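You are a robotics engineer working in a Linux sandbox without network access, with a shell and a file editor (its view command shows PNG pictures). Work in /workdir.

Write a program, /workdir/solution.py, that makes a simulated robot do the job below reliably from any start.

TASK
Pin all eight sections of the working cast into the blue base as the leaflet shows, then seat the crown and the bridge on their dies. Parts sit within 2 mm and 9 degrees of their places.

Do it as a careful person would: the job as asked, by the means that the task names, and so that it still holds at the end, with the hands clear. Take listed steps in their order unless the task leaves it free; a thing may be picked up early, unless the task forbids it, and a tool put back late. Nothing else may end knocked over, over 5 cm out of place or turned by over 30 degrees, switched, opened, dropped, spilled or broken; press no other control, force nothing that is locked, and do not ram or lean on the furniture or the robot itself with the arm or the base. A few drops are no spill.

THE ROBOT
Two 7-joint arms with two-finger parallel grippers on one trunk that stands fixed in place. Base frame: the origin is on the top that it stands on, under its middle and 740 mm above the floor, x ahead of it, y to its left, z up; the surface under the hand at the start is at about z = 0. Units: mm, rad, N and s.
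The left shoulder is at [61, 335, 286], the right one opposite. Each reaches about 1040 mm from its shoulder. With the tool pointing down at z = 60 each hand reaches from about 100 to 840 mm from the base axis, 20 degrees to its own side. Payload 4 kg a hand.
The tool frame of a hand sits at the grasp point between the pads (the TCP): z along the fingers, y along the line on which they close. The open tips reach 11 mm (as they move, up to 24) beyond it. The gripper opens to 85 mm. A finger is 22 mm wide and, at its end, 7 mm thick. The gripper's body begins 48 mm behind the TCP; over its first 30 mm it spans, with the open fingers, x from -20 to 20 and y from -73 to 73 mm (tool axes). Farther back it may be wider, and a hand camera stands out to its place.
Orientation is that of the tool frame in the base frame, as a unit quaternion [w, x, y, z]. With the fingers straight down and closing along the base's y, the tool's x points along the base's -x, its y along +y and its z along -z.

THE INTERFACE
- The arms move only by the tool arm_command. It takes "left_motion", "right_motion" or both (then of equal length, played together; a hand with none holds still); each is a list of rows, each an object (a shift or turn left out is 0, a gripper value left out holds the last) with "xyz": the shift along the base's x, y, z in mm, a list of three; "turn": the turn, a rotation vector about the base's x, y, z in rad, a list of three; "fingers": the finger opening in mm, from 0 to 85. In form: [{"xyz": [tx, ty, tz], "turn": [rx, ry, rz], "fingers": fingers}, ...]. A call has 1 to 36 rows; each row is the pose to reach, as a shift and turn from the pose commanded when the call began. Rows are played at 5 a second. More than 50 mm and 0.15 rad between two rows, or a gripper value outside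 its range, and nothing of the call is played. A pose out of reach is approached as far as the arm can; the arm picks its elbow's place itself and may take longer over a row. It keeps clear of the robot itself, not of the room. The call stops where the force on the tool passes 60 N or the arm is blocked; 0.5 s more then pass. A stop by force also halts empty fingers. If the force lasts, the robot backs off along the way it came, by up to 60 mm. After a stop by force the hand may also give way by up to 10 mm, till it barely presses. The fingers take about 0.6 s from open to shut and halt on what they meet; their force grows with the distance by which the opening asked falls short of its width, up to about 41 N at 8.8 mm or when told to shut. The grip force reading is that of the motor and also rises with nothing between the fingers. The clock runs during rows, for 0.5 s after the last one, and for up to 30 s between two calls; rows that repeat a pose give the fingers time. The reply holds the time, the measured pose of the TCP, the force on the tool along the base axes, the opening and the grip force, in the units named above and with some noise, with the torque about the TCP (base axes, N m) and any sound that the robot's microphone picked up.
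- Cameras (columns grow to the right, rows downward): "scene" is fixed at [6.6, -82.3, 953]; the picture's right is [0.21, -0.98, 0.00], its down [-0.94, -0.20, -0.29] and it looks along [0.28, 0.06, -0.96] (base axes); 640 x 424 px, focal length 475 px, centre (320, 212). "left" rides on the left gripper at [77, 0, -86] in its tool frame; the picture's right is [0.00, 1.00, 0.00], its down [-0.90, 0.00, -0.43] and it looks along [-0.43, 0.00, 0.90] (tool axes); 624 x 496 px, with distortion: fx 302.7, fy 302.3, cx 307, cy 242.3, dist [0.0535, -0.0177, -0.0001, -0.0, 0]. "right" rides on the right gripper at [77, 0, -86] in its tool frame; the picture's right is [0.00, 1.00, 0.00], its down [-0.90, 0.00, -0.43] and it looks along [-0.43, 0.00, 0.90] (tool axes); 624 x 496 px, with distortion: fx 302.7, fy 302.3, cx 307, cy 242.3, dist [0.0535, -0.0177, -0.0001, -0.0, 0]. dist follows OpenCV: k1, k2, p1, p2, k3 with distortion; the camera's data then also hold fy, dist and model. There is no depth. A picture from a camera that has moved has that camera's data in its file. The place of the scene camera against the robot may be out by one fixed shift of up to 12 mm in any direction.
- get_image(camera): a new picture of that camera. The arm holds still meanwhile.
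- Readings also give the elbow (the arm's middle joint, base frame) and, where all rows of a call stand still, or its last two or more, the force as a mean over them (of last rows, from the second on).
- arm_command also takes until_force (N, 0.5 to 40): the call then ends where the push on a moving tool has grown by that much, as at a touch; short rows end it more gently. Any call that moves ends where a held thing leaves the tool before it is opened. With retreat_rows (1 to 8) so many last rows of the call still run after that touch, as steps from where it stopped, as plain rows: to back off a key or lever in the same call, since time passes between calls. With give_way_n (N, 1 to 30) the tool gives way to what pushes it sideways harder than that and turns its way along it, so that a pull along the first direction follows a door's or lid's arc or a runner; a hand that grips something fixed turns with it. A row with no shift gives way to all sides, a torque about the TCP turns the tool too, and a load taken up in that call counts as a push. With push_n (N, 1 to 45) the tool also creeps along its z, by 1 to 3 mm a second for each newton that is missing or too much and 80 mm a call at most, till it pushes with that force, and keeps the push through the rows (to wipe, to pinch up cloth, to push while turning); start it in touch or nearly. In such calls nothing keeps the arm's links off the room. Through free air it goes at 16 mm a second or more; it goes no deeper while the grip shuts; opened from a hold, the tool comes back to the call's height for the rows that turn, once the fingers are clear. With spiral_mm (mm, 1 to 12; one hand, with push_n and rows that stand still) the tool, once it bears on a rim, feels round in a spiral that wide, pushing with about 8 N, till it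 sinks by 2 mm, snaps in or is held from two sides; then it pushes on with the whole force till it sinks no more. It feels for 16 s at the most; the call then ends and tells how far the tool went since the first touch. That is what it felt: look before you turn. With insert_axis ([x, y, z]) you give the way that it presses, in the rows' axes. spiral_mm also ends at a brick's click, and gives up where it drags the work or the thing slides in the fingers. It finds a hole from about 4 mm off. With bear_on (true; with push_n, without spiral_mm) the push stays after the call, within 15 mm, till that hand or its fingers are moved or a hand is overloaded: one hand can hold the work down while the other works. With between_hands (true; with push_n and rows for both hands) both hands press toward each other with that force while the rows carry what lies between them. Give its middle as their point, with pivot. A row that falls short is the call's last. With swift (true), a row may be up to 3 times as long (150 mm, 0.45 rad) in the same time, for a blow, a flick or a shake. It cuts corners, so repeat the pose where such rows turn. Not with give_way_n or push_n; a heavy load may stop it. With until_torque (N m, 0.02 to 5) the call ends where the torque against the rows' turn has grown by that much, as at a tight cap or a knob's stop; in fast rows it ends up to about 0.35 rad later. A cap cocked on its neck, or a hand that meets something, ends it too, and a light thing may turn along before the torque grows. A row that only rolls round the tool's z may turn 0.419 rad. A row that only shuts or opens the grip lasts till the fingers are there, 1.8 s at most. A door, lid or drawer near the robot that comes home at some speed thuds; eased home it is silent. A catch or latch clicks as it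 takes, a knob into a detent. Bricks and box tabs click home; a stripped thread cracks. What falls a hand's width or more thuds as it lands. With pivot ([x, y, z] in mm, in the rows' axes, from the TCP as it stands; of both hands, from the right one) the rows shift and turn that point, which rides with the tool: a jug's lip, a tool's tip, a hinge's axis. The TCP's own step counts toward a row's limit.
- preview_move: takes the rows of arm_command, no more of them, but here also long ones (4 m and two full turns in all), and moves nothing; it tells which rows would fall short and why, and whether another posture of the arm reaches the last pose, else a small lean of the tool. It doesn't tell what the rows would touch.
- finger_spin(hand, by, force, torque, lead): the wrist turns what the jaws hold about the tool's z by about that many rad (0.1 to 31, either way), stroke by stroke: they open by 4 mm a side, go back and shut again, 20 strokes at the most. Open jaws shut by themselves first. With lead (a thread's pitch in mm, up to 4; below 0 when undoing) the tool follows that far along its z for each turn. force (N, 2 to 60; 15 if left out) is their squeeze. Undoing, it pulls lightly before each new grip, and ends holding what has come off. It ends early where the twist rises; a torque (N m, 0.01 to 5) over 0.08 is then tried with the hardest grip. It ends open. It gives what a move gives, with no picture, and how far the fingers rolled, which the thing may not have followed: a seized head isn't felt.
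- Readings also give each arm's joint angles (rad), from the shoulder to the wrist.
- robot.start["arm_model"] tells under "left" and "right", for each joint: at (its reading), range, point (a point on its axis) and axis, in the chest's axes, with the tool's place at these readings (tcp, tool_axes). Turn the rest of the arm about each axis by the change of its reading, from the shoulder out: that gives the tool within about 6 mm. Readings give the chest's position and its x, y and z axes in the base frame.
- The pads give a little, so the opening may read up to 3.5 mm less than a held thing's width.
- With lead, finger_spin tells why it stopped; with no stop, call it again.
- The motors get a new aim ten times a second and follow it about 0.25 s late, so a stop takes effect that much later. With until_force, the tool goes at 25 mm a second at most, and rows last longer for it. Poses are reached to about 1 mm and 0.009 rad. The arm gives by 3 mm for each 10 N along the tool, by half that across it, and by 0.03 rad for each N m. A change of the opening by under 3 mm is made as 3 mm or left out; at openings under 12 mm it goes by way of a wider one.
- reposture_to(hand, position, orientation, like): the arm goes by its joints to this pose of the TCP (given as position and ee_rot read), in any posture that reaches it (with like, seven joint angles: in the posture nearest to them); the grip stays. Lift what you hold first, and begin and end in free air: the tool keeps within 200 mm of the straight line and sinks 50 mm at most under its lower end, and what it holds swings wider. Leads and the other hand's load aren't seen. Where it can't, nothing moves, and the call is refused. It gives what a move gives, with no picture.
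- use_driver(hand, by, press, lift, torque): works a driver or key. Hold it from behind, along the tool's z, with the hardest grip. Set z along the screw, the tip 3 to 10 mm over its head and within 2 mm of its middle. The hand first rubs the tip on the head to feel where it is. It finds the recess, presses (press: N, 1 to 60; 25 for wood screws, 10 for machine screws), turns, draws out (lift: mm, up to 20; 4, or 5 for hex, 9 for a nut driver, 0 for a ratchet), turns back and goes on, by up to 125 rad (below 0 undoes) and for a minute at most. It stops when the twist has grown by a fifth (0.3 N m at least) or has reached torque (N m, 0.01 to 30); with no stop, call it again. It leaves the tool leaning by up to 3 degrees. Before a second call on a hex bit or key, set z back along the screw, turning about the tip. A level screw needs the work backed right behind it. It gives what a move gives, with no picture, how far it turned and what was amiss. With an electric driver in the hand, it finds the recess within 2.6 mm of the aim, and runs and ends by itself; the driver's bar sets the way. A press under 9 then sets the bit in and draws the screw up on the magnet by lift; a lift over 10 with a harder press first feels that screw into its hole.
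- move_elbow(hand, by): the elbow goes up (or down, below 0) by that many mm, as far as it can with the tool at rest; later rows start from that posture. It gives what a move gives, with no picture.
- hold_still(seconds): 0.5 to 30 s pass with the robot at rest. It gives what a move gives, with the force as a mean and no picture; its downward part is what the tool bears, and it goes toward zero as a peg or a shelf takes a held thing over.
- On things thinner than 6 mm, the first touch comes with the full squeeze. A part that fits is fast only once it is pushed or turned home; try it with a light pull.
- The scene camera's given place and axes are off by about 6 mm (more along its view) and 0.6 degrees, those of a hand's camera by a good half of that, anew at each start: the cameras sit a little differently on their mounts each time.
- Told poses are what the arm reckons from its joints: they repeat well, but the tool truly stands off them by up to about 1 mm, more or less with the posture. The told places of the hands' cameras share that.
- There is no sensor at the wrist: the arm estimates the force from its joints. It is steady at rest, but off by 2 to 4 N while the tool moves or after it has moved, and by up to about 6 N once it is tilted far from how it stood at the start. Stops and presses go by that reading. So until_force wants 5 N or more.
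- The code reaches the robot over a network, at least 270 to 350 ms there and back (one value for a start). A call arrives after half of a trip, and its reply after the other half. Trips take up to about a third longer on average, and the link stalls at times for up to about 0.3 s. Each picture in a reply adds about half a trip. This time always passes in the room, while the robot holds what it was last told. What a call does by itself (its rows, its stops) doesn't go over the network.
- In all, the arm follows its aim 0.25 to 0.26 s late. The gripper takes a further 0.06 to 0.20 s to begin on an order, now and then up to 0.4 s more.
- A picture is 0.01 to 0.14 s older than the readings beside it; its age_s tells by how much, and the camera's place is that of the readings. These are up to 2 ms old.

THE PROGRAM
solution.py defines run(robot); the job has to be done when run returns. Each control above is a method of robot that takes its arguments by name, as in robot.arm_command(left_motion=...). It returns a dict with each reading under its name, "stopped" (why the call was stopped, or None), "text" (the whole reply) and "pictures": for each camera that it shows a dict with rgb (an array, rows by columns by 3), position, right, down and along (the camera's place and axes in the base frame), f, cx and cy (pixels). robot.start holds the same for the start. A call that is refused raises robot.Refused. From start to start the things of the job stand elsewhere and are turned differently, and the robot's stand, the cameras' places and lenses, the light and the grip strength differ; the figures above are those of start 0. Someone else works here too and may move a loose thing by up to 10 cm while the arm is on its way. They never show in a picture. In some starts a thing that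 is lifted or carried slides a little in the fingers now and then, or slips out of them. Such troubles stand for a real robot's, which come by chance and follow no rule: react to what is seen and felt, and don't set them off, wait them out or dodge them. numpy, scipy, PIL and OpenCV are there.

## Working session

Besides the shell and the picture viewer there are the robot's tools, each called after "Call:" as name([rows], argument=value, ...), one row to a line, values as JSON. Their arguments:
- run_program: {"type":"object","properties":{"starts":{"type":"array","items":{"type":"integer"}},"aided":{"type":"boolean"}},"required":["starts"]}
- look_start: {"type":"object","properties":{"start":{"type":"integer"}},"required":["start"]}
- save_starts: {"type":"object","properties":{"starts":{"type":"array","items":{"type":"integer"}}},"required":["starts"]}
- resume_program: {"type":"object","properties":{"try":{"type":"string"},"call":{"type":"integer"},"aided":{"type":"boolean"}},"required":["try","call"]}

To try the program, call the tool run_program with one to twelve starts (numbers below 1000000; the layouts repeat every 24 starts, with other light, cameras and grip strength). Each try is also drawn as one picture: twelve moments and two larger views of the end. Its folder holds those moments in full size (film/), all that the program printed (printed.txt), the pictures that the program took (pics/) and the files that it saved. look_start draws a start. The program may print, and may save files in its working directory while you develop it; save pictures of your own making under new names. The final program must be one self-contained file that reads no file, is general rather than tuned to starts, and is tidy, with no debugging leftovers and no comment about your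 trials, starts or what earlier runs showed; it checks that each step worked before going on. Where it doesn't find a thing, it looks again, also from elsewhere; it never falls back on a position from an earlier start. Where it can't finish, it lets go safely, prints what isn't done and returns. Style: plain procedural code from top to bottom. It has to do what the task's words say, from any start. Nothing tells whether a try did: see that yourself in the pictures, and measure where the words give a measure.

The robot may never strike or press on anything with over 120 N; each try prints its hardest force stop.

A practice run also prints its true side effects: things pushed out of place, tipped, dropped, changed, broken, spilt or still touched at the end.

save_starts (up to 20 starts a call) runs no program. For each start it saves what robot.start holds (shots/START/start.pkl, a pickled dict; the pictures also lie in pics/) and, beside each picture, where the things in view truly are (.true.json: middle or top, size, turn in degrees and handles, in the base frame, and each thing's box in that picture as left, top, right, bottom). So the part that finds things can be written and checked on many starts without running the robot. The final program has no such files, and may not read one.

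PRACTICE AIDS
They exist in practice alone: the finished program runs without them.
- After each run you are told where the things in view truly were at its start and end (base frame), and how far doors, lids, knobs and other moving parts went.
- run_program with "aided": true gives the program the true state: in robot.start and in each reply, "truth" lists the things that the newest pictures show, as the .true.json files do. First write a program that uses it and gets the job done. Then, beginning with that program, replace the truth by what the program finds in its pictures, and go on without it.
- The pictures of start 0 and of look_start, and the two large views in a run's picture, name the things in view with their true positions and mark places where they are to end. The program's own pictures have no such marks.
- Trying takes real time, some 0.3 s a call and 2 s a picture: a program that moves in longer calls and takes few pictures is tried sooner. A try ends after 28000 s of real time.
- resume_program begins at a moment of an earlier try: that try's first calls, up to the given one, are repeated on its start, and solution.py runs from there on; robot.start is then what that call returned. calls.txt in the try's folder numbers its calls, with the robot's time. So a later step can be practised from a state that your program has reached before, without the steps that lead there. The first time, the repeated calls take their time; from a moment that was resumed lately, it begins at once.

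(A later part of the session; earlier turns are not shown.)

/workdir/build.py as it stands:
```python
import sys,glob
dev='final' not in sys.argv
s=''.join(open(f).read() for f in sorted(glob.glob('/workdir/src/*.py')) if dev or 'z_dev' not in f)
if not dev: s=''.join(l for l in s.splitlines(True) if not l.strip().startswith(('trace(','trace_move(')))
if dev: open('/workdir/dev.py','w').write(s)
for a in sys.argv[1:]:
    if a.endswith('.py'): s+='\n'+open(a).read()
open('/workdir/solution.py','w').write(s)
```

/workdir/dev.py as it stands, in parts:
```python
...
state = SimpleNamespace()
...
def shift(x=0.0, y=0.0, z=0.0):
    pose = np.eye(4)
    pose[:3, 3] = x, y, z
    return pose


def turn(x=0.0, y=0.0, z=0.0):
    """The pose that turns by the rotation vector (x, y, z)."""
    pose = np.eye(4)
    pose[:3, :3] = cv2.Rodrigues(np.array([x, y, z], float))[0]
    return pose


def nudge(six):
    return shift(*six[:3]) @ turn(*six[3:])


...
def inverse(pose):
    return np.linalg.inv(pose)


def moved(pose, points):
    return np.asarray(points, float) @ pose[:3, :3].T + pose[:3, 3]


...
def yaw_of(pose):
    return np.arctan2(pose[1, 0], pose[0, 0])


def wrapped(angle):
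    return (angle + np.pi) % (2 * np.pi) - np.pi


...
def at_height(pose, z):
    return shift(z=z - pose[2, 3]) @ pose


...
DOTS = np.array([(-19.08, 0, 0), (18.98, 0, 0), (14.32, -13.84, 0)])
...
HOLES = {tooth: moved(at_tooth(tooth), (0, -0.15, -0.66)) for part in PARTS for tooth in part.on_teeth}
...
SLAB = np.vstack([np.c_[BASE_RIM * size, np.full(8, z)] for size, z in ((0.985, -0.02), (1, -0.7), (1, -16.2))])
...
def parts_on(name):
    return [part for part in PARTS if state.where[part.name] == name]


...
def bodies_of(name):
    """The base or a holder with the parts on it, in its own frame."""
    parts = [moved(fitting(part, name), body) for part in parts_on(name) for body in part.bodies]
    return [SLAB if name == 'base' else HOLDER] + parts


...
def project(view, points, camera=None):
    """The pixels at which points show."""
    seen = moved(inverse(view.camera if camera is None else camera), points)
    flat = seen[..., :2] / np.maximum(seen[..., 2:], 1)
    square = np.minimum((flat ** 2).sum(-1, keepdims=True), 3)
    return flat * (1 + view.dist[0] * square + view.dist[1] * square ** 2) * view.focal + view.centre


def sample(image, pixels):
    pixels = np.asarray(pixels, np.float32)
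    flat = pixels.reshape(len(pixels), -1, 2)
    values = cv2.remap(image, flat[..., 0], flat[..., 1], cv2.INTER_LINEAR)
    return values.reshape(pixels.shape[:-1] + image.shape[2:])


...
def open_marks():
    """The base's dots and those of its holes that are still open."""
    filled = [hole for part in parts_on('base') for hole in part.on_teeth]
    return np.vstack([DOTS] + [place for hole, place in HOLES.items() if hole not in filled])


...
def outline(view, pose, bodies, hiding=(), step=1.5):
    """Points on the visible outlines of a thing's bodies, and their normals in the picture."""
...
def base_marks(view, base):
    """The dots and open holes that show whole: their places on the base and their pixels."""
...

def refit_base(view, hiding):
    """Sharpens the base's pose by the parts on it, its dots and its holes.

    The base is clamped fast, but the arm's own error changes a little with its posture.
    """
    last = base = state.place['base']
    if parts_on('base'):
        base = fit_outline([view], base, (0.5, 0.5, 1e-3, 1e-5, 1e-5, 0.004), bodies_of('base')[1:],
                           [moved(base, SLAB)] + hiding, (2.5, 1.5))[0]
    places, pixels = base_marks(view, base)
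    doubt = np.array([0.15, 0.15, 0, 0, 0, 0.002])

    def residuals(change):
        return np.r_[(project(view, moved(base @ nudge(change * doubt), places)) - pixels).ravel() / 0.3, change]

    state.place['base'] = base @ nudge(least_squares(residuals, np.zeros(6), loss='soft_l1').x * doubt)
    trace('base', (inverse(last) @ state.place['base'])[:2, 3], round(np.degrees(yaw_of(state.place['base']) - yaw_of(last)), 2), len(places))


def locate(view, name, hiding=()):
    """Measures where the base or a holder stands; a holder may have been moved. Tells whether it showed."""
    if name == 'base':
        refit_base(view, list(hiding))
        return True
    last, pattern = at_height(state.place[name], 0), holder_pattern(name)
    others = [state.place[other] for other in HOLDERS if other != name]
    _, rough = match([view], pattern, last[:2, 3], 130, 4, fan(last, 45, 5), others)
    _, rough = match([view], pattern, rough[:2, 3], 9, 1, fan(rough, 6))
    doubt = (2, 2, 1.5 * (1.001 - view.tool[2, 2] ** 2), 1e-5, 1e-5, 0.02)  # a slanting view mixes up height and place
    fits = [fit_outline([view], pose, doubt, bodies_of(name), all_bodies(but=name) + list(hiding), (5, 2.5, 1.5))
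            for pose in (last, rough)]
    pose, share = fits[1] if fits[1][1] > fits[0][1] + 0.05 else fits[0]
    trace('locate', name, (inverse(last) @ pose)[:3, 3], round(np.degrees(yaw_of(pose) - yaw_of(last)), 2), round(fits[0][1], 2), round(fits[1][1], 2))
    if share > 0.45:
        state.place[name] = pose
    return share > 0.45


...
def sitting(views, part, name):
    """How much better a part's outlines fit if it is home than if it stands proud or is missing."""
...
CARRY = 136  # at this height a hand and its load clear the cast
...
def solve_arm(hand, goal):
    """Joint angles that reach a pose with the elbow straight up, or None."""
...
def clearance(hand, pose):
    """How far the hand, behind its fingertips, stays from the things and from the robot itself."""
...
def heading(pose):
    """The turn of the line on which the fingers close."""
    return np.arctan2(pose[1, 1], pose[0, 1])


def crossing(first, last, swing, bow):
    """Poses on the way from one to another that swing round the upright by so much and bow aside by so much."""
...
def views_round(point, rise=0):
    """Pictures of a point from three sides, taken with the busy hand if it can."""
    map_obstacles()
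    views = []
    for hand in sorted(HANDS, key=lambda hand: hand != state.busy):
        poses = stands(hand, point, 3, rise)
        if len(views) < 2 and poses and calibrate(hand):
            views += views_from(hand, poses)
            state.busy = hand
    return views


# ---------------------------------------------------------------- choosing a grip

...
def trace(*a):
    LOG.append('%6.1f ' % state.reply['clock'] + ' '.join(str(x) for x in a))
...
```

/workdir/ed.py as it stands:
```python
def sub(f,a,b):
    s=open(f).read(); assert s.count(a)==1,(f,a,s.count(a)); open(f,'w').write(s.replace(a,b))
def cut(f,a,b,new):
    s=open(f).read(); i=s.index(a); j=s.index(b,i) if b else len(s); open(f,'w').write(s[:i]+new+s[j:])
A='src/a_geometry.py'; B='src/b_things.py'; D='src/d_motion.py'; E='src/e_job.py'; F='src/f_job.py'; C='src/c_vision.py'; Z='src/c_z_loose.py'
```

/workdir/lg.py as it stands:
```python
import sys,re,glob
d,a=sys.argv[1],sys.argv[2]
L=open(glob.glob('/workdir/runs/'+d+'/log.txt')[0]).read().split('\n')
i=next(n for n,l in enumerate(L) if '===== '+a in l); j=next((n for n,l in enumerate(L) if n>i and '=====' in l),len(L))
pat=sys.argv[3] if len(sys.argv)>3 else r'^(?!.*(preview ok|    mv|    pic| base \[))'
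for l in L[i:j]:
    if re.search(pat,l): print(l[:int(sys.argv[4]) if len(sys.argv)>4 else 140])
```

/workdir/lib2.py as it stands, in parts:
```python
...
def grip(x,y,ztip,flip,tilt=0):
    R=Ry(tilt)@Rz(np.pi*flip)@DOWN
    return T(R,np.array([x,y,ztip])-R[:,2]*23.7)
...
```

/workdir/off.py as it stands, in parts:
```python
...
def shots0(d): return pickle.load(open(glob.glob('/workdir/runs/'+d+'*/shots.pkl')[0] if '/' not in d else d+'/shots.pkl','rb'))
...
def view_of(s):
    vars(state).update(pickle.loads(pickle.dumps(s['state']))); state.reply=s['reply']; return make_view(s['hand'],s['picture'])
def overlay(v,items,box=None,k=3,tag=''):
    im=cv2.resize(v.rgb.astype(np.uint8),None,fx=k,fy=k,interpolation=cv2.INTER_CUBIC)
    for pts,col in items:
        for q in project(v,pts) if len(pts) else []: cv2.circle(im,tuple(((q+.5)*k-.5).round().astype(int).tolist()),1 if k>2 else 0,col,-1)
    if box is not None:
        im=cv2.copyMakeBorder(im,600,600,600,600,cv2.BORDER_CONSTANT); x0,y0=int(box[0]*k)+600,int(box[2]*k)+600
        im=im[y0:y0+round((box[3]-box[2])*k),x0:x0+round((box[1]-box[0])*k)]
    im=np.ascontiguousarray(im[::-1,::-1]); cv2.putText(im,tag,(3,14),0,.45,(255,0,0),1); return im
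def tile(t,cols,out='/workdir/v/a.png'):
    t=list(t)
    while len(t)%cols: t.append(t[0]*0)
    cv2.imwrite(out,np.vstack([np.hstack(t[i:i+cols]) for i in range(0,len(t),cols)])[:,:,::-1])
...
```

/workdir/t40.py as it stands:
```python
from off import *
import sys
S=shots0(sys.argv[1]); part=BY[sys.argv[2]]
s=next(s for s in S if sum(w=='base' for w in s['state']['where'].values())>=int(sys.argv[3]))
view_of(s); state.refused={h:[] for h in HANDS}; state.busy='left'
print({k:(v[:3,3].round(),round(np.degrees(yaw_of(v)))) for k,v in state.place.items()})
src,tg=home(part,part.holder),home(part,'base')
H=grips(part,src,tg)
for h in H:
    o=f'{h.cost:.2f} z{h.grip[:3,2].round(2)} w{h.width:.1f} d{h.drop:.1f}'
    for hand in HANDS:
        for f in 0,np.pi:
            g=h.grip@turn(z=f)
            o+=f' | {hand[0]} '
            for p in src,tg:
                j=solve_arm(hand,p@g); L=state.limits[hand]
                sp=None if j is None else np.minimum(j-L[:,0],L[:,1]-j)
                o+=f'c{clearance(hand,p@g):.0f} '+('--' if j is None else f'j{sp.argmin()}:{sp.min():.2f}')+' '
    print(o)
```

```bash
cd /workdir && cat >> t40.py <<'E'
def why(hand,path):
    L=state.limits[hand]; b=None; o=''
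    for p in path:
        j=solve_arm(hand,p); c=clearance(hand,p)
        if c<=0: o+=f' c{c:.0f}@{p[:3,3].round()}'
        elif j is None: o+=' --'
        else:
            sp=np.minimum(j-L[:,0],L[:,1]-j)
            o+= f' j{sp.argmin()}' if sp.min()<.015 else ' jump' if b is not None and np.abs(j-b).max()>2 else ' .'
        b=j
    return o
for h in H[:5:2]:
  for f in 0,np.pi:
    g=h.grip@turn(z=f); start,goal=src@g,shift(z=h.drop)@tg@g
    print(solve_arm('left',start)[6].round(2),solve_arm('left',goal)[6].round(2))
    short = wrapped(heading(goal) - heading(start))
    for z, bow in (CARRY, 0), (200, 0), (CARRY, 45), (CARRY, -45):
        for swing in short, short - 2 * np.pi * np.sign(short):
            print('   ',z,bow,round(swing,1),why('left',[start]+crossing(at_height(start, z), at_height(goal, z), swing, bow) + [goal]))
E
python t40.py 028_start51 "toothless section" 5 | tail -54
```

```text
-2.93 2.17
    136 0 1.3  . c-5@[ 191. -363.  136.] c-9@[ 192. -326.  136.] c-2@[ 192. -289.  136.] . . . .
    136 0 -5.0  . c-5@[ 191. -363.  136.] c-6@[ 192. -344.  136.] . . . . . . . . . .
    200 0 1.3  . c-7@[ 191. -363.  200.] c-10@[ 192. -326.  200.] c-4@[ 192. -289.  200.] . . . .
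    200 0 -5.0  . c-7@[ 191. -363.  200.] c-7@[ 192. -344.  200.] . . . . . . . . . .
    136 45 1.3  . c-5@[ 191. -363.  136.] c-25@[ 175. -339.  136.] c-39@[ 160. -316.  136.] c-42@[ 151. -293.  136.] c-34@[ 148. -270.  136.] c-17@[ 152. -247.  136.] . . . .
    136 45 -5.0  . c-5@[ 191. -363.  136.] c-18@[ 181. -348.  136.] c-19@[ 171. -334.  136.] c-25@[ 162. -320.  136.] c-30@[ 155. -305.  136.] c-30@[ 151. -291.  136.] c-36@[ 148. -277.  136.] c-29@[ 148. -263.  136.] c-14@[ 151. -248.  136.] c-20@[ 156. -234.  136.] c-16@[ 164. -220.  136.] . . . .
    136 -45 1.3  . c-5@[ 191. -363.  136.] j6 j6 . . . . . . .
    136 -45 -5.0  . c-5@[ 191. -363.  136.] . . . . . . . . . . . . . .
0.21 -0.98
    136 0 1.3  . c-5@[ 191. -363.  136.] c-9@[ 192. -326.  136.] c-2@[ 192. -289.  136.] . . . .
    136 0 -5.0  . c-5@[ 191. -363.  136.] c-6@[ 192. -344.  136.] c-22@[ 192. -326.  136.] c-31@[ 192. -307.  136.] c-4@[ 192. -289.  136.] . jump . . . . .
    200 0 1.3  . c-7@[ 191. -363.  200.] c-10@[ 192. -326.  200.] c-4@[ 192. -289.  200.] . . . .
    200 0 -5.0  . c-7@[ 191. -363.  200.] c-7@[ 192. -344.  200.] c-30@[ 192. -326.  200.] c-31@[ 192. -307.  200.] c-1@[ 192. -289.  200.] . jump . . . . .
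    136 45 1.3  . c-5@[ 191. -363.  136.] c-25@[ 175. -339.  136.] c-39@[ 160. -316.  136.] c-42@[ 151. -293.  136.] c-34@[ 148. -270.  136.] c-17@[ 152. -247.  136.] . . . .
    136 45 -5.0  . c-5@[ 191. -363.  136.] c-18@[ 181. -348.  136.] c-28@[ 171. -334.  136.] c-56@[ 162. -320.  136.] c-61@[ 155. -305.  136.] c-39@[ 151. -291.  136.] c-36@[ 148. -277.  136.] c-29@[ 148. -263.  136.] c-9@[ 151. -248.  136.] . . . . . .
    136 -45 1.3  . c-5@[ 191. -363.  136.] . . . . . . . . .
    136 -45 -5.0  . c-5@[ 191. -363.  136.] . . . . . . . jump . . . . . .
-2.9 1.97
    136 0 1.3  . c-7@[ 191. -358.  136.] c-10@[ 191. -322.  136.] c-4@[ 191. -286.  136.] . . . .
    136 0 -5.0  . c-7@[ 191. -358.  136.] c-3@[ 191. -340.  136.] . . . . . c-4@[ 191. -231.  136.] c-9@[ 190. -213.  136.] . . .
    200 0 1.3  . c-9@[ 191. -358.  200.] c-12@[ 191. -322.  200.] c-5@[ 191. -286.  200.] . . . .
    200 0 -5.0  . c-9@[ 191. -358.  200.] c-4@[ 191. -340.  200.] . . . . . c-6@[ 191. -231.  200.] c-5@[ 190. -213.  200.] . . .
    136 45 1.3  . c-7@[ 191. -358.  136.] c-27@[ 174. -336.  136.] c-40@[ 159. -313.  136.] c-43@[ 150. -291.  136.] c-34@[ 146. -268.  136.] c-18@[ 149. -245.  136.] . . . .
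    136 45 -5.0  . c-7@[ 191. -358.  136.] c-16@[ 181. -345.  136.] c-14@[ 170. -331.  136.] c-12@[ 161. -317.  136.] c-16@[ 154. -303.  136.] c-27@[ 149. -289.  136.] c-35@[ 146. -275.  136.] c-30@[ 146. -261.  136.] c-20@[ 149. -247.  136.] c-37@[ 154. -233.  136.] c-34@[ 161. -219.  136.] c-7@[ 170. -205.  136.] . . .
    136 -45 1.3  . c-7@[ 191. -358.  136.] j6 j6 . . . . . . .
    136 -45 -5.0  . c-7@[ 191. -358.  136.] . . . . . . . . . . . . . .
0.24 -1.17
    136 0 1.3  . c-7@[ 191. -358.  136.] c-10@[ 191. -322.  136.] c-4@[ 191. -286.  136.] . . . .
    136 0 -5.0  . c-7@[ 191. -358.  136.] c-3@[ 191. -340.  136.] c-6@[ 191. -322.  136.] c-17@[ 191. -304.  136.] . . jump . . . . .
    200 0 1.3  . c-9@[ 191. -358.  200.] c-12@[ 191. -322.  200.] c-5@[ 191. -286.  200.] . . . .
    200 0 -5.0  . c-9@[ 191. -358.  200.] c-4@[ 191. -340.  200.] c-13@[ 191. -322.  200.] c-17@[ 191. -304.  200.] . . jump . . . . .
    136 45 1.3  . c-7@[ 191. -358.  136.] c-27@[ 174. -336.  136.] c-40@[ 159. -313.  136.] c-43@[ 150. -291.  136.] c-34@[ 146. -268.  136.] c-18@[ 149. -245.  136.] . . . .
    136 45 -5.0  . c-7@[ 191. -358.  136.] c-16@[ 181. -345.  136.] c-21@[ 170. -331.  136.] c-43@[ 161. -317.  136.] c-46@[ 154. -303.  136.] c-29@[ 149. -289.  136.] c-35@[ 146. -275.  136.] c-30@[ 146. -261.  136.] c-13@[ 149. -247.  136.] c-3@[ 154. -233.  136.] . . . . .
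    136 -45 1.3  . c-7@[ 191. -358.  136.] . . . . . . . . .
    136 -45 -5.0  . c-7@[ 191. -358.  136.] . . . . . . . jump . . . . . .
-2.84 1.71
    136 0 1.3  . c-8@[ 191. -357.  136.] c-11@[ 191. -321.  136.] c-4@[ 191. -285.  136.] . . . .
    136 0 -5.0  . c-8@[ 191. -357.  136.] . . . . . . c-16@[ 190. -231.  136.] c-29@[ 190. -213.  136.] . . .
    200 0 1.3  . c-10@[ 191. -357.  200.] c-13@[ 191. -321.  200.] c-6@[ 191. -285.  200.] . . . .
    200 0 -5.0  . c-10@[ 191. -357.  200.] c-2@[ 191. -339.  200.] . . . . . c-19@[ 190. -231.  200.] c-25@[ 190. -213.  200.] . . .
    136 45 1.3  . c-8@[ 191. -357.  136.] c-28@[ 174. -335.  136.] c-40@[ 159. -313.  136.] c-42@[ 149. -290.  136.] c-33@[ 146. -267.  136.] c-17@[ 149. -245.  136.] . . . .
    136 45 -5.0  . c-8@[ 191. -357.  136.] c-14@[ 181. -344.  136.] c-10@[ 170. -330.  136.] c-0@[ 161. -316.  136.] c-5@[ 154. -302.  136.] c-22@[ 149. -288.  136.] c-33@[ 146. -274.  136.] c-32@[ 146. -260.  136.] c-29@[ 148. -247.  136.] c-50@[ 153. -233.  136.] c-54@[ 160. -219.  136.] c-21@[ 169. -205.  136.] . . .
    136 -45 1.3  . c-8@[ 191. -357.  136.] . j6 . . . . . . .
    136 -45 -5.0  . c-8@[ 191. -357.  136.] . . . . . . . . . c-5@[ 219. -218.  136.] c-2@[ 210. -204.  136.] . . .
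0.3 -1.43
    136 0 1.3  . c-8@[ 191. -357.  136.] c-11@[ 191. -321.  136.] c-4@[ 191. -285.  136.] . . . .
    136 0 -5.0  . c-8@[ 191. -357.  136.] . . c-3@[ 191. -303.  136.] . . j6 c-16@[ 190. -231.  136.] c-8@[ 190. -213.  136.] . . .
    200 0 1.3  . c-10@[ 191. -357.  200.] c-13@[ 191. -321.  200.] c-6@[ 191. -285.  200.] . . . .
    200 0 -5.0  . c-10@[ 191. -357.  200.] c-2@[ 191. -339.  200.] . c-3@[ 191. -303.  200.] . . jump c-17@[ 190. -231.  200.] c-1@[ 190. -213.  200.] . . .
    136 45 1.3  . c-8@[ 191. -357.  136.] c-28@[ 174. -335.  136.] c-40@[ 159. -313.  136.] c-42@[ 149. -290.  136.] c-33@[ 146. -267.  136.] c-17@[ 149. -245.  136.] . . . .
    136 45 -5.0  . c-8@[ 191. -357.  136.] c-14@[ 181. -344.  136.] c-10@[ 170. -330.  136.] c-31@[ 161. -316.  136.] c-34@[ 154. -302.  136.] c-22@[ 149. -288.  136.] c-33@[ 146. -274.  136.] c-32@[ 146. -260.  136.] c-29@[ 148. -247.  136.] c-46@[ 153. -233.  136.] c-30@[ 160. -219.  136.] . . . .
    136 -45 1.3  . c-8@[ 191. -357.  136.] . . . . . . . . .
    136 -45 -5.0  . c-8@[ 191. -357.  136.] . . . . . . . jump . . . . . .
```

```bash
cd /workdir && grep -n "calibration\|survey\|sitting\|final" runs/028_start40/log.txt | cut -c1-220 | head -70; cat > t41.py <<'E'
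from off import *
import sys
S=shots0(sys.argv[1])
tile([cv2.resize(S[int(n)]['picture']['rgb'],None,fx=.8,fy=.8)[::-1,::-1] for n in sys.argv[2:]],3)
E
grep -n "pic" runs/028_start40/log.txt | tail -1
```

```text
12:  26.2 survey {'base': (0.56, array([ 250., -182.]), -45), 'leaflet': (0.68, array([298., -85.]), -51), 'left holder': (0.63, array([ 126., -192.]), -72), 'right holder': (0.63, array([ 364., -305.]), -14)}
35: 101.3 calibration left (array([-0.07, -0.38, -2.48, -0.  , -0.  , -0.  ]), array([ 250.85, -174.82,   62.  ]), np.float64(-45.17164649092061), np.float64(0.0806488433553767))
59: 148.5 calibration right (array([ 5.31,  2.61, -7.28,  0.  ,  0.  ,  0.  ]), array([ 249.67, -174.8 ,   61.99]), np.float64(-45.04628104029012), np.float64(0.05887713315063081))
123: 284.2 sitting two-molar section 1 [0.56 0.46 0.4  0.39 0.21]
158: 328.0 sitting single molar section 1 [0.53 0.48 0.35 0.32 0.18]
177: 365.4 sitting single molar section 4 [0.57 0.47 0.31 0.23 0.15]
217: 423.1 sitting three-tooth section 1 [0.6  0.39 0.3  0.3  0.21]
252: 465.6 sitting incisor section 1 [0.59 0.3  0.19 0.11 0.11]
287: 510.3 sitting blue die 1 [0.79 0.47 0.48 0.35 0.36]
327: 569.6 sitting toothless section 1 [0.92 0.44 0.42 0.3  0.39]
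380: 646.9 sitting green die 1 [0.36 0.19 0.33 0.21 0.25]
396: 670.2 sitting green die 4 [0.42 0.32 0.32 0.32 0.26]
475: 774.7 sitting red die 1 [0.1  0.2  0.26 0.46 0.3 ]
494: 812.7 sitting red die 4 [0.38 0.3  0.22 0.21 0.18]
511: 857.2 sitting two-molar section 2 [0.45 0.27 0.23 0.14 0.14]
512: 857.2 final 0.12
513: 857.2 sitting two-molar section 2 [0.45 0.27 0.23 0.14 0.14]
514: 857.2 sitting single molar section 2 [0.36 0.33 0.19 0.18 0.18]
515: 857.2 final 0.03
516: 857.2 sitting single molar section 2 [0.36 0.33 0.19 0.18 0.18]
517: 857.2 sitting three-tooth section 2 [0.52 0.29 0.26 0.21 0.19]
518: 857.2 final 0.19
519: 857.2 sitting three-tooth section 2 [0.52 0.29 0.26 0.21 0.19]
520: 857.2 sitting incisor section 2 [0.54 0.25 0.26 0.19 0.14]
521: 857.2 final 0.21
522: 857.2 sitting incisor section 2 [0.54 0.25 0.26 0.19 0.14]
523: 857.2 sitting blue die 2 [0.45 0.31 0.32 0.26 0.21]
524: 857.2 final 0.12
525: 857.2 sitting blue die 2 [0.45 0.31 0.32 0.26 0.21]
526: 857.2 sitting toothless section 2 [0.56 0.34 0.25 0.22 0.14]
527: 857.2 final 0.23
528: 857.2 sitting toothless section 2 [0.56 0.34 0.25 0.22 0.14]
529: 857.2 sitting green die 2 [0.39 0.27 0.34 0.23 0.22]
530: 857.2 final 0.05
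531: 857.2 sitting green die 2 [0.39 0.27 0.34 0.23 0.22]
532: 857.2 sitting red die 2 [0.26 0.35 0.25 0.22 0.14]
533: 857.2 final -0.09
534: 857.2 sitting red die 2 [0.26 0.35 0.25 0.22 0.14]
571: 942.2 sitting red die 3 [0.24 0.34 0.29 0.21 0.12]
590: 982.5 sitting red die 3 [0.35 0.39 0.2  0.16 0.13]
682:1182.0 sitting red die 3 [0.23 0.22 0.17 0.27 0.29]
719:1259.7 sitting red die 3 [0.3  0.2  0.15 0.25 0.26]
737:1299.8 sitting red die 3 [0.36 0.13 0.24 0.26 0.27]
777:1355.9 sitting bridge 1 [0.73 0.45 0.33 0.18 0.16]
820:1413.8 sitting crown 1 [0.29 0.39 0.13 0.32 0.21]
837:1445.3 sitting crown 4 [0.37 0.33 0.3  0.31 0.25]
856:1485.5 sitting bridge 3 [0.3  0.3  0.22 0.25 0.2 ]
857:1485.5 final -0.03
858:1485.5 sitting bridge 3 [0.3  0.3  0.22 0.25 0.2 ]
945:1691.3 sitting bridge 3 [0.47 0.42 0.26 0.31 0.24]
946:1691.3 sitting crown 3 [0.51 0.39 0.27 0.31 0.19]
947:1691.3 final 0.13
948:1691.3 sitting crown 3 [0.51 0.39 0.27 0.31 0.19]
943:1691.3     pic 136
```

```bash
cd /workdir && python lg.py 028_start40 green '^(?!.*(preview ok|    mv))' 160;  python lg.py 028_start40 red '^(?!.*(preview ok|    mv))' 160; cat err.py
```

```text
 569.6 ===== green die
 569.6 plan 2.45 left [ 0.  0. -1.] [ 0.02  0.12 28.12] 14.8 5.6000000000000005
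 593.6     pic 50
 593.6 locate left holder [ 0.5  -0.24  0.  ] -0.06 0.54 0.58
 600.6     pic 51
 600.6 locate left holder [-0.88 -0.14  0.  ] -0.01 0.53 0.48
 617.2     pic 52
 617.2 held [ 0.33 -0.11 -0.  ] [-0.    0.37  0.01] 0.52 0.63
 617.2 base [ 0.74 -0.05] 0.1 0
 619.5     pic 53
 619.5 base [ 0.31 -0.14] -0.11 0
 625.7 LEFT green die [-0.  0.] 15.3 [-0.52 -0.37 15.31]
 630.1     pic 54
 630.1 held [-0.01 -0.11 -0.  ] [-0.    0.09 -0.02] 0.51 0.76
 630.1 base [0.12 0.25] -0.07 0
 632.5     pic 55
 632.5 base [-0.34 -0.35] 0.02 0
 640.8 LEFT green die [0.6 0. ] 5.3 [0.29 0.22 5.31]
 646.9     pic 56
 646.9 base [-0.03  0.35] 0.06 0
 646.9 sitting green die 1 [0.36 0.19 0.33 0.21 0.25]
 653.9     pic 57
 662.0     pic 58
 670.2     pic 59
 670.2 sitting green die 4 [0.42 0.32 0.32 0.32 0.26]
 670.2 ===== red die
 670.2 plan 1.88 left [ 0.  0. -1.] [-1.52  0.12 28.09] 14.8 5.6000000000000005
 670.2 preview left hand would fall short: row 14, 15, 16, 17, 18 (row 14: joint 7 at its end (1 is at the shoulder); short by 5.0 mm and 1.728 rad; another pos
 682.1 preview left hand would fall short: row 10, 11, 12, 13 (row 10: joint 6, 7 at its end (1 is at the shoulder); short by 3.0 mm and 1.187 rad; another post
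 682.1 plan 1.88 left [ 0.  0. -1.] [-1.52  0.12 28.09] 14.8 5.6000000000000005
 691.2     pic 60
 691.2 locate right holder [ 0.28 -0.87  0.  ] 0.32 0.6 0.47
 698.1     pic 61
 698.1 locate right holder [-0.15  0.06  0.  ] -0.05 0.56 0.51
 714.8     pic 62
 714.8 held [-0.16 -0.08 -0.01] [-0.    0.18 -0.03] 0.59 0.55
 714.8 base [0.89 0.39] 0.04 0
 717.5     pic 63
 717.5 base [0.09 0.04] -0.08 0
 724.0 LEFT red die [-0.  0.] 14.0 [-0.04  0.35 14.01]
 728.4     pic 64
 728.4 held [-0.02 -0.11 -0.01] [-0.    0.53 -0.01] 0.6 0.75
 728.4 base [0.06 0.38] 0.01 0
 730.8     pic 65
 730.8 base [ 0.35 -0.29] -0.07 0
 736.9 LEFT red die [0.6 0. ] 14.0 [-0.6  -0.08 14.02]
 741.4     pic 66
 741.4 held [ 0.07 -0.07 -0.01] [-0.    0.52 -0.03] 0.6 0.73
 741.4 base [-0.24 -0.07] 0.02 0
 757.0 felt [-0.6 -0.5]
 758.6 held [-0.01 -0.03  0.  ] [-0.   -0.02 -0.01] 0.6 0.74
 760.4     pic 67
 760.4 base [-0.02 -0.02] -0.04 0
 768.4 LEFT red die [-0.6  0. ] 5.5 [-0.94  0.4   5.5 ]
 774.7     pic 68
 774.7 base [-0.03  0.2 ] 0.01 0
 774.7 sitting red die 1 [0.1  0.2  0.26 0.46 0.3 ]
 774.7 preview left hand would fall short: row 6 (row 6: joint 6, 7 at its end (1 is at the shoulder); short by 2.0 mm and 0.105 rad; another posture of the arm
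 795.8     pic 69
 804.6     pic 70
 812.7     pic 71
 812.7 sitting red die 4 [0.38 0.3  0.22 0.21 0.18]
import sys,glob,re,numpy as np
np.set_printoptions(precision=2,suppress=True)
R=[]
for f in glob.glob('/workdir/runs/'+sys.argv[1]+'*/log.txt'):
    L=open(f).read().split('\n')
    for i,l in enumerate(L):
        if l[7:].startswith('LEFT'):
            g=lambda l:[float(x) for x in re.findall(r'\[([^\]]*)\]',l)[1].split()]
            e=[float(x) for x in re.findall(r'\[([^\]]*)\]',l)[0].split()]
            mv=[x for x in L[:i] if x[7:].startswith('    mv')]
            R.append(e+g(mv[-1])[:2]+g(mv[-2])[:2])
R=np.array(R); ok=R[:,2]<9.4
print(len(R),ok.sum(),'part-frame err ok',R[ok,:2].std(0),np.abs(R[ok,:2]).max(0),'fail',R[~ok,:2].std(0))
print('end',R[:,3:5].std(0),'hover',R[:,5:7].std(0),'corr',np.corrcoef(R[:,3:5].ravel(),R[:,5:7].ravel())[0,1])
```

```bash
cd /workdir && cat > t41.py <<'E'
from off import *
import sys
S=shots0(sys.argv[1]); T=[]
for n in sys.argv[2:]:
    s=S[int(n)]; v=view_of(s); b=state.place['base']; q=project(v,b[:3,3]+(0,0,10))
    pts,_=outline(v,b,bodies_of('base')[1:],[moved(b,SLAB)],step=3)
    T.append(overlay(v,[(moved(b,pts),(255,0,0)),(moved(b,open_marks()),(0,255,0))],(q[0]-120,q[0]+120,q[1]-110,q[1]+110),2.2,n+' '+s['hand']))
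tile(T,3)
E
python t41.py 028_start40 52 53 62 63 68 71
```

```text
(no output)
```

View /workdir/v/a.png

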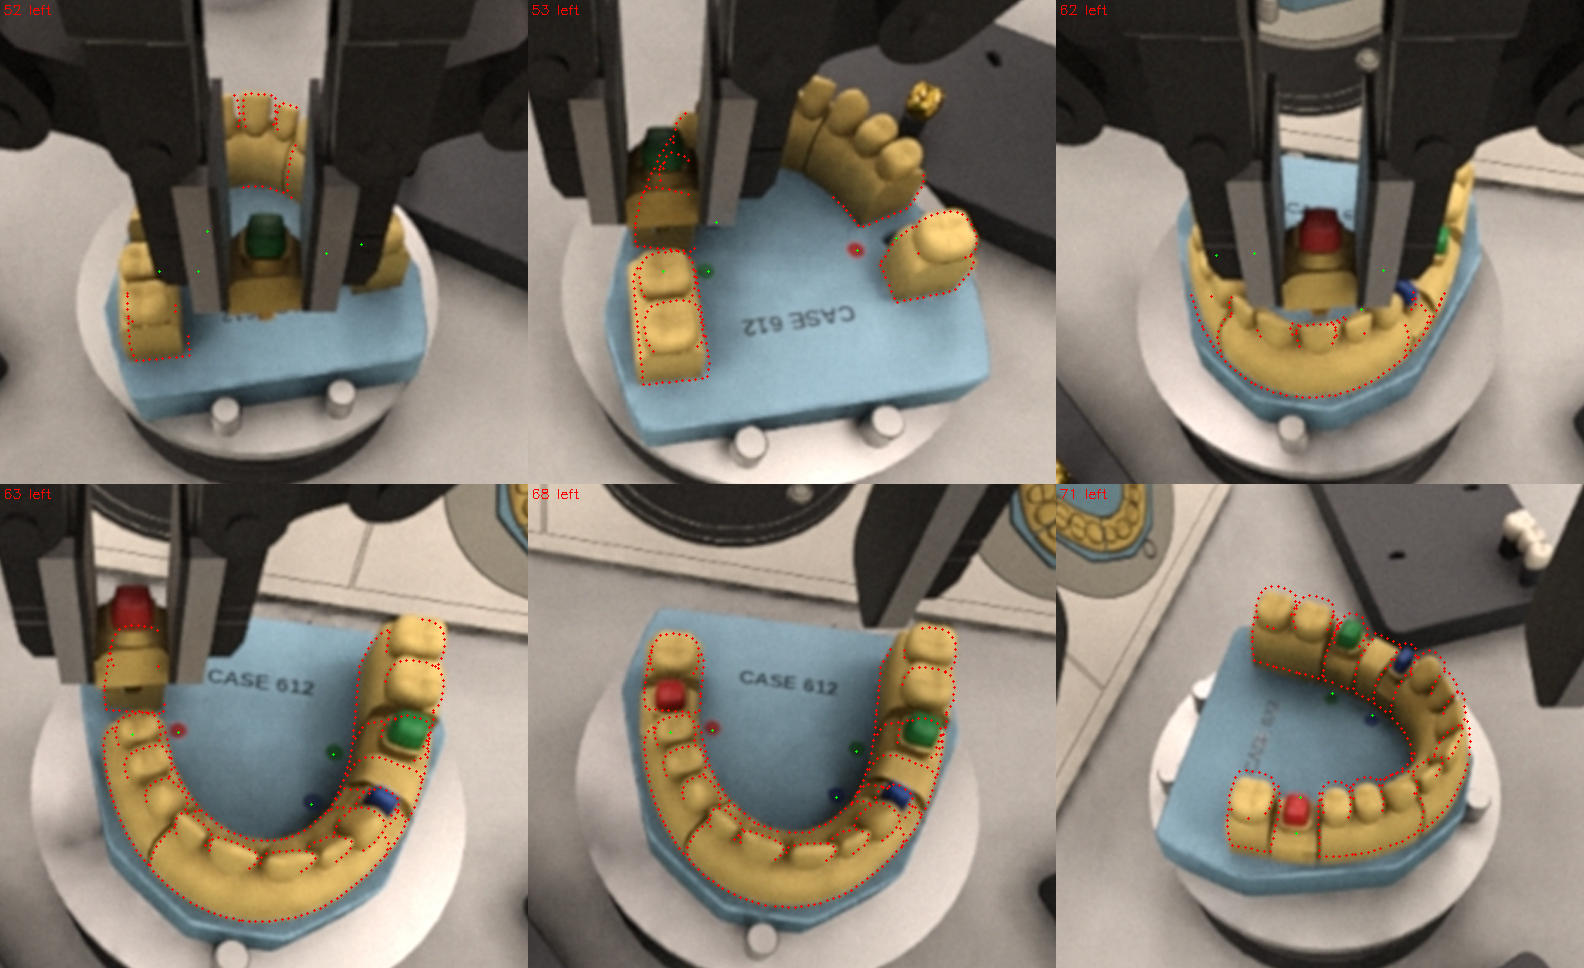

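```bash
cd /workdir && cat > t42.py <<'E'
from off import *
import sys
def marks(view, base):
    patch = np.stack(np.meshgrid(*[np.arange(-6, 6.1, 0.25)] * 2, [0]), -1)[:, :, 0]
    cool = view.rgb[..., 1:].mean(2); o=''; T=[]
    for mark in DOTS:
        grid = project(view, moved(base, patch + mark))
        values = sample(cool, grid)
        ink = np.clip((0.7 - values / max(np.percentile(values, 70), 1)) / 0.35, 0, 1)
        labels = cv2.connectedComponents((ink > 0).astype(np.uint8))[1]
        blob = (labels == labels[24, 24]) & (ink > 0)
        ring = (cv2.dilate(blob.astype(np.uint8), np.ones((7, 7))) > 0) & ~blob
        colours = sample(view.rgb, grid)[ring]
        o+=f' | {blob.sum()/16:.1f}'+(f' f{sample(view.free, grid)[ring].min():.0f} y{np.mean(colours[:, 2] < 0.85 * colours[:, 0]):.2f}' if blob.any() else '')
        T.append(cv2.resize(sample(view.rgb,grid).astype(np.uint8),None,fx=2,fy=2))
    return o,np.vstack(T)
T=[]
for r in sys.argv[1:]:
  S=shots0(r)
  for n,s in enumerate(S):
    if s['by']=='insert':
        v=view_of(s); o,t=marks(v,state.place['base']); print(n,s['part'][:8],o); T.append(t)
tile(T,14)
E
python t42.py 028_start40 028_start48
```

```text
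20 two-mola  | 13.8 f1 y0.16 | 10.8 f1 y0.00 | 0.0
25 single m  | 13.2 f0 y0.15 | 10.2 f1 y0.00 | 0.0
33 three-to  | 76.4 f0 y0.03 | 10.8 f1 y0.00 | 0.0
38 incisor   | 13.0 f0 y0.22 | 9.9 f1 y0.00 | 6.5 f1 y0.00
43 blue die  | 13.9 f1 y0.17 | 0.0 | 33.9 f0 y0.21
48 toothles  | 14.2 f1 y0.02 | 0.0 | 60.4 f0 y0.00
53 green di  | 12.7 f1 y0.29 | 12.5 f1 y0.18 | 0.0
55 green di  | 13.3 f1 y0.23 | 11.6 f1 y0.18 | 0.0
63 red die  | 14.1 f1 y0.33 | 67.1 f1 y0.03 | 54.4 f1 y0.40
65 red die  | 13.4 f1 y0.33 | 67.8 f1 y0.00 | 61.8 f1 y0.36
67 red die  | 13.4 f1 y0.32 | 68.2 f1 y0.09 | 53.2 f1 y0.41
110 bridge  | 42.8 f1 y0.00 | 0.0 | 39.6 f0 y0.43
115 crown  | 60.1 f1 y0.17 | 15.2 f1 y0.00 | 11.9 f1 y0.00
17 two-mola  | 16.1 f1 y0.02 | 0.0 | 0.0
22 single m  | 15.8 f1 y0.04 | 14.1 f1 y0.00 | 10.3 f1 y0.00
27 three-to  | 0.0 | 13.4 f1 y0.00 | 10.9 f1 y0.00
32 incisor   | 9.8 f1 y0.34 | 66.9 f0 y0.00 | 89.5 f0 y0.07
34 incisor   | 13.8 f1 y0.24 | 79.8 f0 y0.00 | 0.0
39 blue die  | 13.9 f1 y0.01 | 49.3 f0 y0.09 | 13.3 f1 y0.00
44 toothles  | 15.6 f1 y0.07 | 12.2 f1 y0.31 | 58.2 f0 y0.12
49 green di  | 13.9 f1 y0.00 | 12.7 f1 y0.00 | 34.6 f1 y0.42
51 green di  | 14.3 f1 y0.00 | 12.1 f1 y0.00 | 31.8 f1 y0.37
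59 red die  | 15.8 f1 y0.26 | 60.6 f1 y0.00 | 77.8 f0 y0.00
67 bridge  | 58.1 f1 y0.01 | 24.9 f1 y0.41 | 50.6 f0 y0.26
72 crown  | 17.2 f1 y0.08 | 53.9 f1 y0.00 | 56.2 f1 y0.32
```

View /workdir/v/a.png

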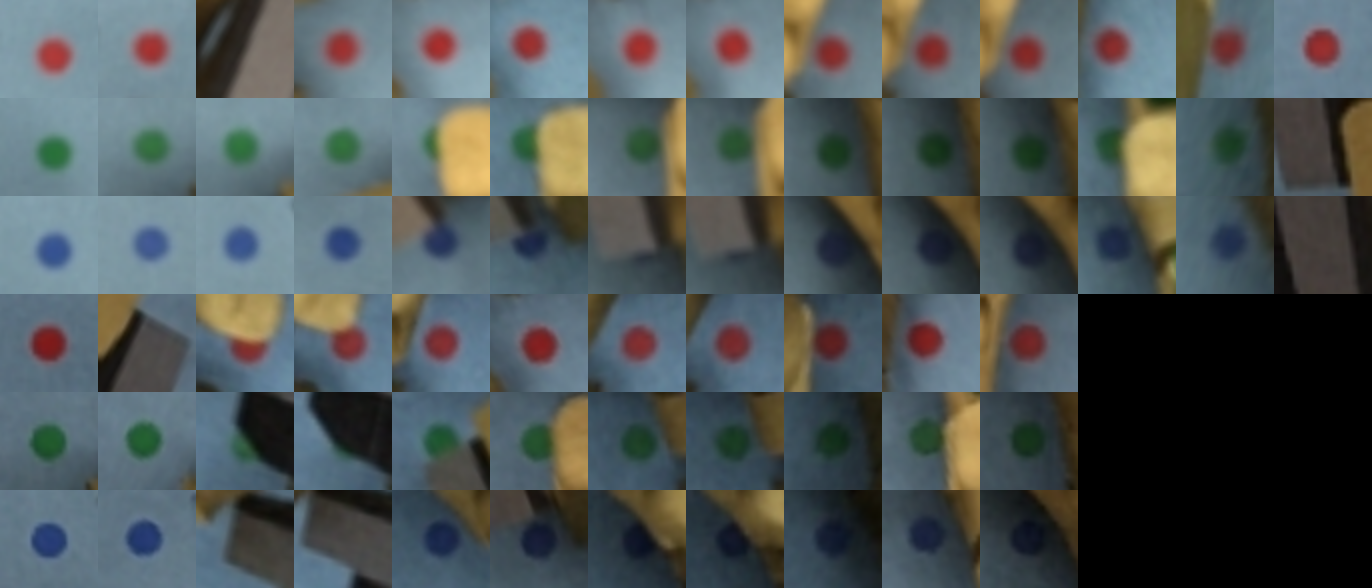

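```bash
cd /workdir && cp -r src old/src_ctx7 && cat > /tmp/e.py <<'E'
from ed import *
sub(C,'''    cool = view.rgb[..., 1:].mean(2)
    places, pixels = [], []
    for mark in open_marks():
        grid = project(view, moved(base, patch + mark))
        values = sample(cool, grid)
        ink = np.clip((0.7 - values / max(np.percentile(values, 70), 1)) / 0.35, 0, 1)
''','''    red, green, blue = view.rgb.transpose(2, 0, 1) + 4
    # The dots are told by their hue, which shadows leave alone; the holes by their darkness.
    tones = [green / red, blue / green, (green / blue) ** 1.5] + [green + blue - 7] * len(HOLES)
    places, pixels = [], []
    for mark, tone in zip(open_marks(), tones):
        grid = project(view, moved(base, patch + mark))
        values = sample(tone, grid)
        ink = np.clip((0.7 - values / (np.percentile(values, 60) + 1e-3)) / 0.35, 0, 1)
''')
sub(C,'''def refit_base(view, hiding):
    """Sharpens the base's pose by the parts on it, its dots and its holes.
''','''def base_seen(view, hiding=()):
    """The base's pose as one view shows it, by the parts on it, its dots and its holes.
''')
sub(C,"[moved(base, SLAB)] + hiding, (2.5, 1.5))[0]","[moved(base, SLAB), *hiding], (2.5, 1.5))[0]")
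sub(C,'''    state.place['base'] = base @ nudge(least_squares(residuals, np.zeros(6), loss='soft_l1').x * doubt)
    trace('base', (inverse(last) @ state.place['base'])[:2, 3], round(np.degrees(yaw_of(state.place['base']) - yaw_of(last)), 2), len(places))
''','''    seen = base @ nudge(least_squares(residuals, np.zeros(6), loss='soft_l1').x * doubt)
    trace('base', (inverse(state.place['base']) @ seen)[:2, 3], (inverse(base) @ seen)[:2, 3], round(np.degrees(yaw_of(state.place['base']) - yaw_of(seen)), 2), len(places))
    return seen
''')
sub(C,"    last = base = state.place['base']\n","    base = state.place['base']\n")
sub(C,"        refit_base(view, list(hiding))\n","        state.place[name] = base_seen(view, hiding)\n")
sub(E,'''            state.busy = hand
    return views
''','''            state.busy = hand
    for view in views:
        view.camera = state.place['base'] @ inverse(base_seen(view)) @ view.camera
    return views
''')
sub(E,'"""Pictures of a point from three sides, taken with the busy hand if it can."""','"""Pictures of a point from three sides, taken with the busy hand if it can, and lined up on the base."""')
E
python /tmp/e.py && python build.py && cat > t42.py <<'E'
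from off import *
import sys
for r in sys.argv[1:]:
  S=shots0(r); o=''
  for n,s in enumerate(S):
    if s['by'] in('insert',):
        v=view_of(s); b=state.place['base']; P,Q=base_marks(v,b)
        o=f"{n} {s['part'][:8]:9}"
        def off(p,q): return least_squares(lambda d:project(v,moved(b,p+(*d,0)))-q,[0,0]).x
        E=np.array([off(p,q) for p,q in zip(P,Q)]).reshape(-1,2); isd=P[:,2]==0
        print(o,' '.join(str(e) for e in E[isd]),'holes',(~isd).sum(),E[~isd].mean(0) if (~isd).any() else '')
E
python t42.py 028_start40 028_start48
```

```text
20 two-mola  [0.66 0.89] [0.72 0.83] [0.67 0.77] holes 10 [0.72 0.84]
25 single m  [0.63 0.  ] [ 0.55 -0.13] holes 9 [ 0.62 -0.03]
33 three-to  [-0.49  0.03] [-0.44 -0.09] holes 5 [-0.39  0.02]
38 incisor   [-0.05 -0.06] [-0.05 -0.18] holes 4 [ 0.25 -0.12]
43 blue die  [-0.24 -0.42] holes 1 [ 0.61 -0.51]
48 toothles  [-1.22 -0.65] holes 0 
53 green di  [ 0.38 -0.1 ] holes 0 
55 green di  [-0.25 -0.31] holes 0 
63 red die   [0.29 0.66] [0.24 0.43] holes 0 
65 red die   [0.66 0.44] [0.54 0.2 ] holes 0 
67 red die   [0.21 0.81] [0.17 0.58] holes 0 
110 bridge    [-1.88 -0.33] holes 0 
115 crown     [ 0.63 -0.33] holes 0 
17 two-mola  [-0.14 -0.16] holes 3 [-0.05 -0.21]
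22 single m  [-0.03  0.12] [-0.04  0.24] [0.03 0.22] holes 9 [0.06 0.05]
27 three-to  [-0.35 -0.05] [-0.32 -0.06] holes 6 [-0.22 -0.13]
32 incisor    holes 0 
34 incisor    holes 0 
39 blue die  [ 0.05 -0.02] [0.09 0.02] holes 0 
44 toothles  [0.07 0.27] holes 1 [0.39 0.26]
49 green di  [0.27 0.09] [0.32 0.35] holes 0 
51 green di  [-0.25  0.02] [-0.17  0.16] holes 0 
59 red die   [ 0.15 -0.06] holes 0 
67 bridge    [-0.79 -0.38] [-0.6  -0.49] holes 0 
72 crown     [-0.14 -0.03] [-0.09 -0.17] [-0.05 -0.27] holes 0 
```

```bash
cd /workdir && cat > /tmp/e.py <<'E'
from ed import *
sub(C,"doubt = np.array([0.15, 0.15, 0, 0, 0, 0.002])","doubt = np.array([0.3, 0.3, 0, 0, 0, 0.002])")
E
python /tmp/e.py && python build.py && cat > t43.py <<'E'
from off import *
import sys,dev,multiprocessing as mp
def one(r):
  S=shots0(r); L=open(glob.glob('runs/'+r+'/log.txt')[0]).read().split('\n'); out=''
  for i,l in enumerate(L):
    if '===== end' in l:
        ids=[]
        for m in L[i+1:]:
            if 'sitting' in m or '=====' in m: break
            if '    pic' in m: ids.append(int(m.split()[-1]))
        ids=[k for k in ids if S[k]['by']=='views_from'][-3:]
        V=[view_of(S[k]) for k in ids]; res=[]
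        for al in 0,1:
            if al:
                for v in V: v.camera=state.place['base'] @ inverse(base_seen(v)) @ v.camera
            row=[]
            for p in parts_on('base'):
                if p.kind!='cap' and state.where['crown']=='base': continue
                state.where[p.name]=None; row.append(sitting(V,p,'base')); state.where[p.name]='base'
            res.append(np.array(row))
        out+=f'{r} {res[0]} -> {res[1]}\n'
  return out
for o in mp.Pool(2).imap(one,[f'028_start{n}' for n in range(40,52)]): print(o,end='')
E
OMP_NUM_THREADS=1 python t43.py
```

```text
028_start40 [ 0.12  0.03  0.19  0.21  0.12  0.23  0.05 -0.09] -> [0.32 0.41 0.36 0.25 0.13 0.21 0.19 0.17]
028_start40 [-0.03  0.13] -> [0.31 0.24]
028_start41 [0.27 0.28 0.26 0.16 0.07 0.32 0.19 0.3 ] -> [0.39 0.29 0.26 0.17 0.2  0.35 0.23 0.35]
028_start41 [0.31 0.2 ] -> [0.3  0.29]
028_start42 [0.28 0.41 0.38 0.23 0.21 0.45 0.28 0.41] -> [0.3  0.34 0.4  0.21 0.16 0.4  0.27 0.36]
028_start42 [0.17 0.12] -> [0.29 0.21]
028_start43 [0.33 0.3  0.31 0.25 0.08 0.23 0.08 0.33] -> [0.45 0.32 0.45 0.3  0.11 0.42 0.23 0.3 ]
028_start43 [0.34 0.24] -> [0.43 0.23]
028_start44 [0.3  0.33 0.31 0.18 0.24 0.37 0.24 0.38] -> [0.21 0.4  0.33 0.16 0.22 0.38 0.12 0.35]
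028_start44 [0.22 0.01] -> [0.25 0.01]
028_start45 [0.41 0.27 0.18 0.2  0.08 0.31 0.31 0.3 ] -> [0.4  0.25 0.15 0.19 0.13 0.25 0.35 0.29]
028_start45 [0.26 0.21] -> [0.29 0.26]
028_start46 [0.22 0.33 0.21 0.12 0.24 0.38 0.21 0.32] -> [0.24 0.34 0.21 0.12 0.16 0.3  0.18 0.25]
028_start46 [0.24 0.08] -> [0.25 0.12]
028_start47 [ 0.3   0.2   0.35  0.21  0.12  0.56  0.24 -0.01] -> [0.42 0.34 0.46 0.26 0.32 0.49 0.34 0.36]
028_start47 [0.02 0.19] -> [0.34 0.18]
028_start48 [0.32 0.28 0.22 0.16 0.13 0.39 0.23 0.25] -> [0.33 0.41 0.32 0.13 0.21 0.52 0.21 0.33]
028_start48 [0.41 0.31] -> [0.41 0.28]
028_start49 [0.32 0.43 0.36 0.1  0.3  0.35 0.23 0.34] -> [0.29 0.43 0.34 0.11 0.34 0.45 0.26 0.37]
028_start49 [0.19 0.09] -> [0.31 0.12]
028_start50 [0.42 0.25 0.19 0.18 0.07 0.32 0.23 0.08] -> [0.44 0.28 0.31 0.22 0.19 0.43 0.26 0.33]
028_start50 [0.33 0.3 ] -> [0.37 0.31]
028_start51 [0.34 0.17 0.22 0.18 0.2  0.33 0.28] -> [0.35 0.29 0.32 0.18 0.16 0.32 0.33]
028_start51 [0.15] -> [0.12]
```

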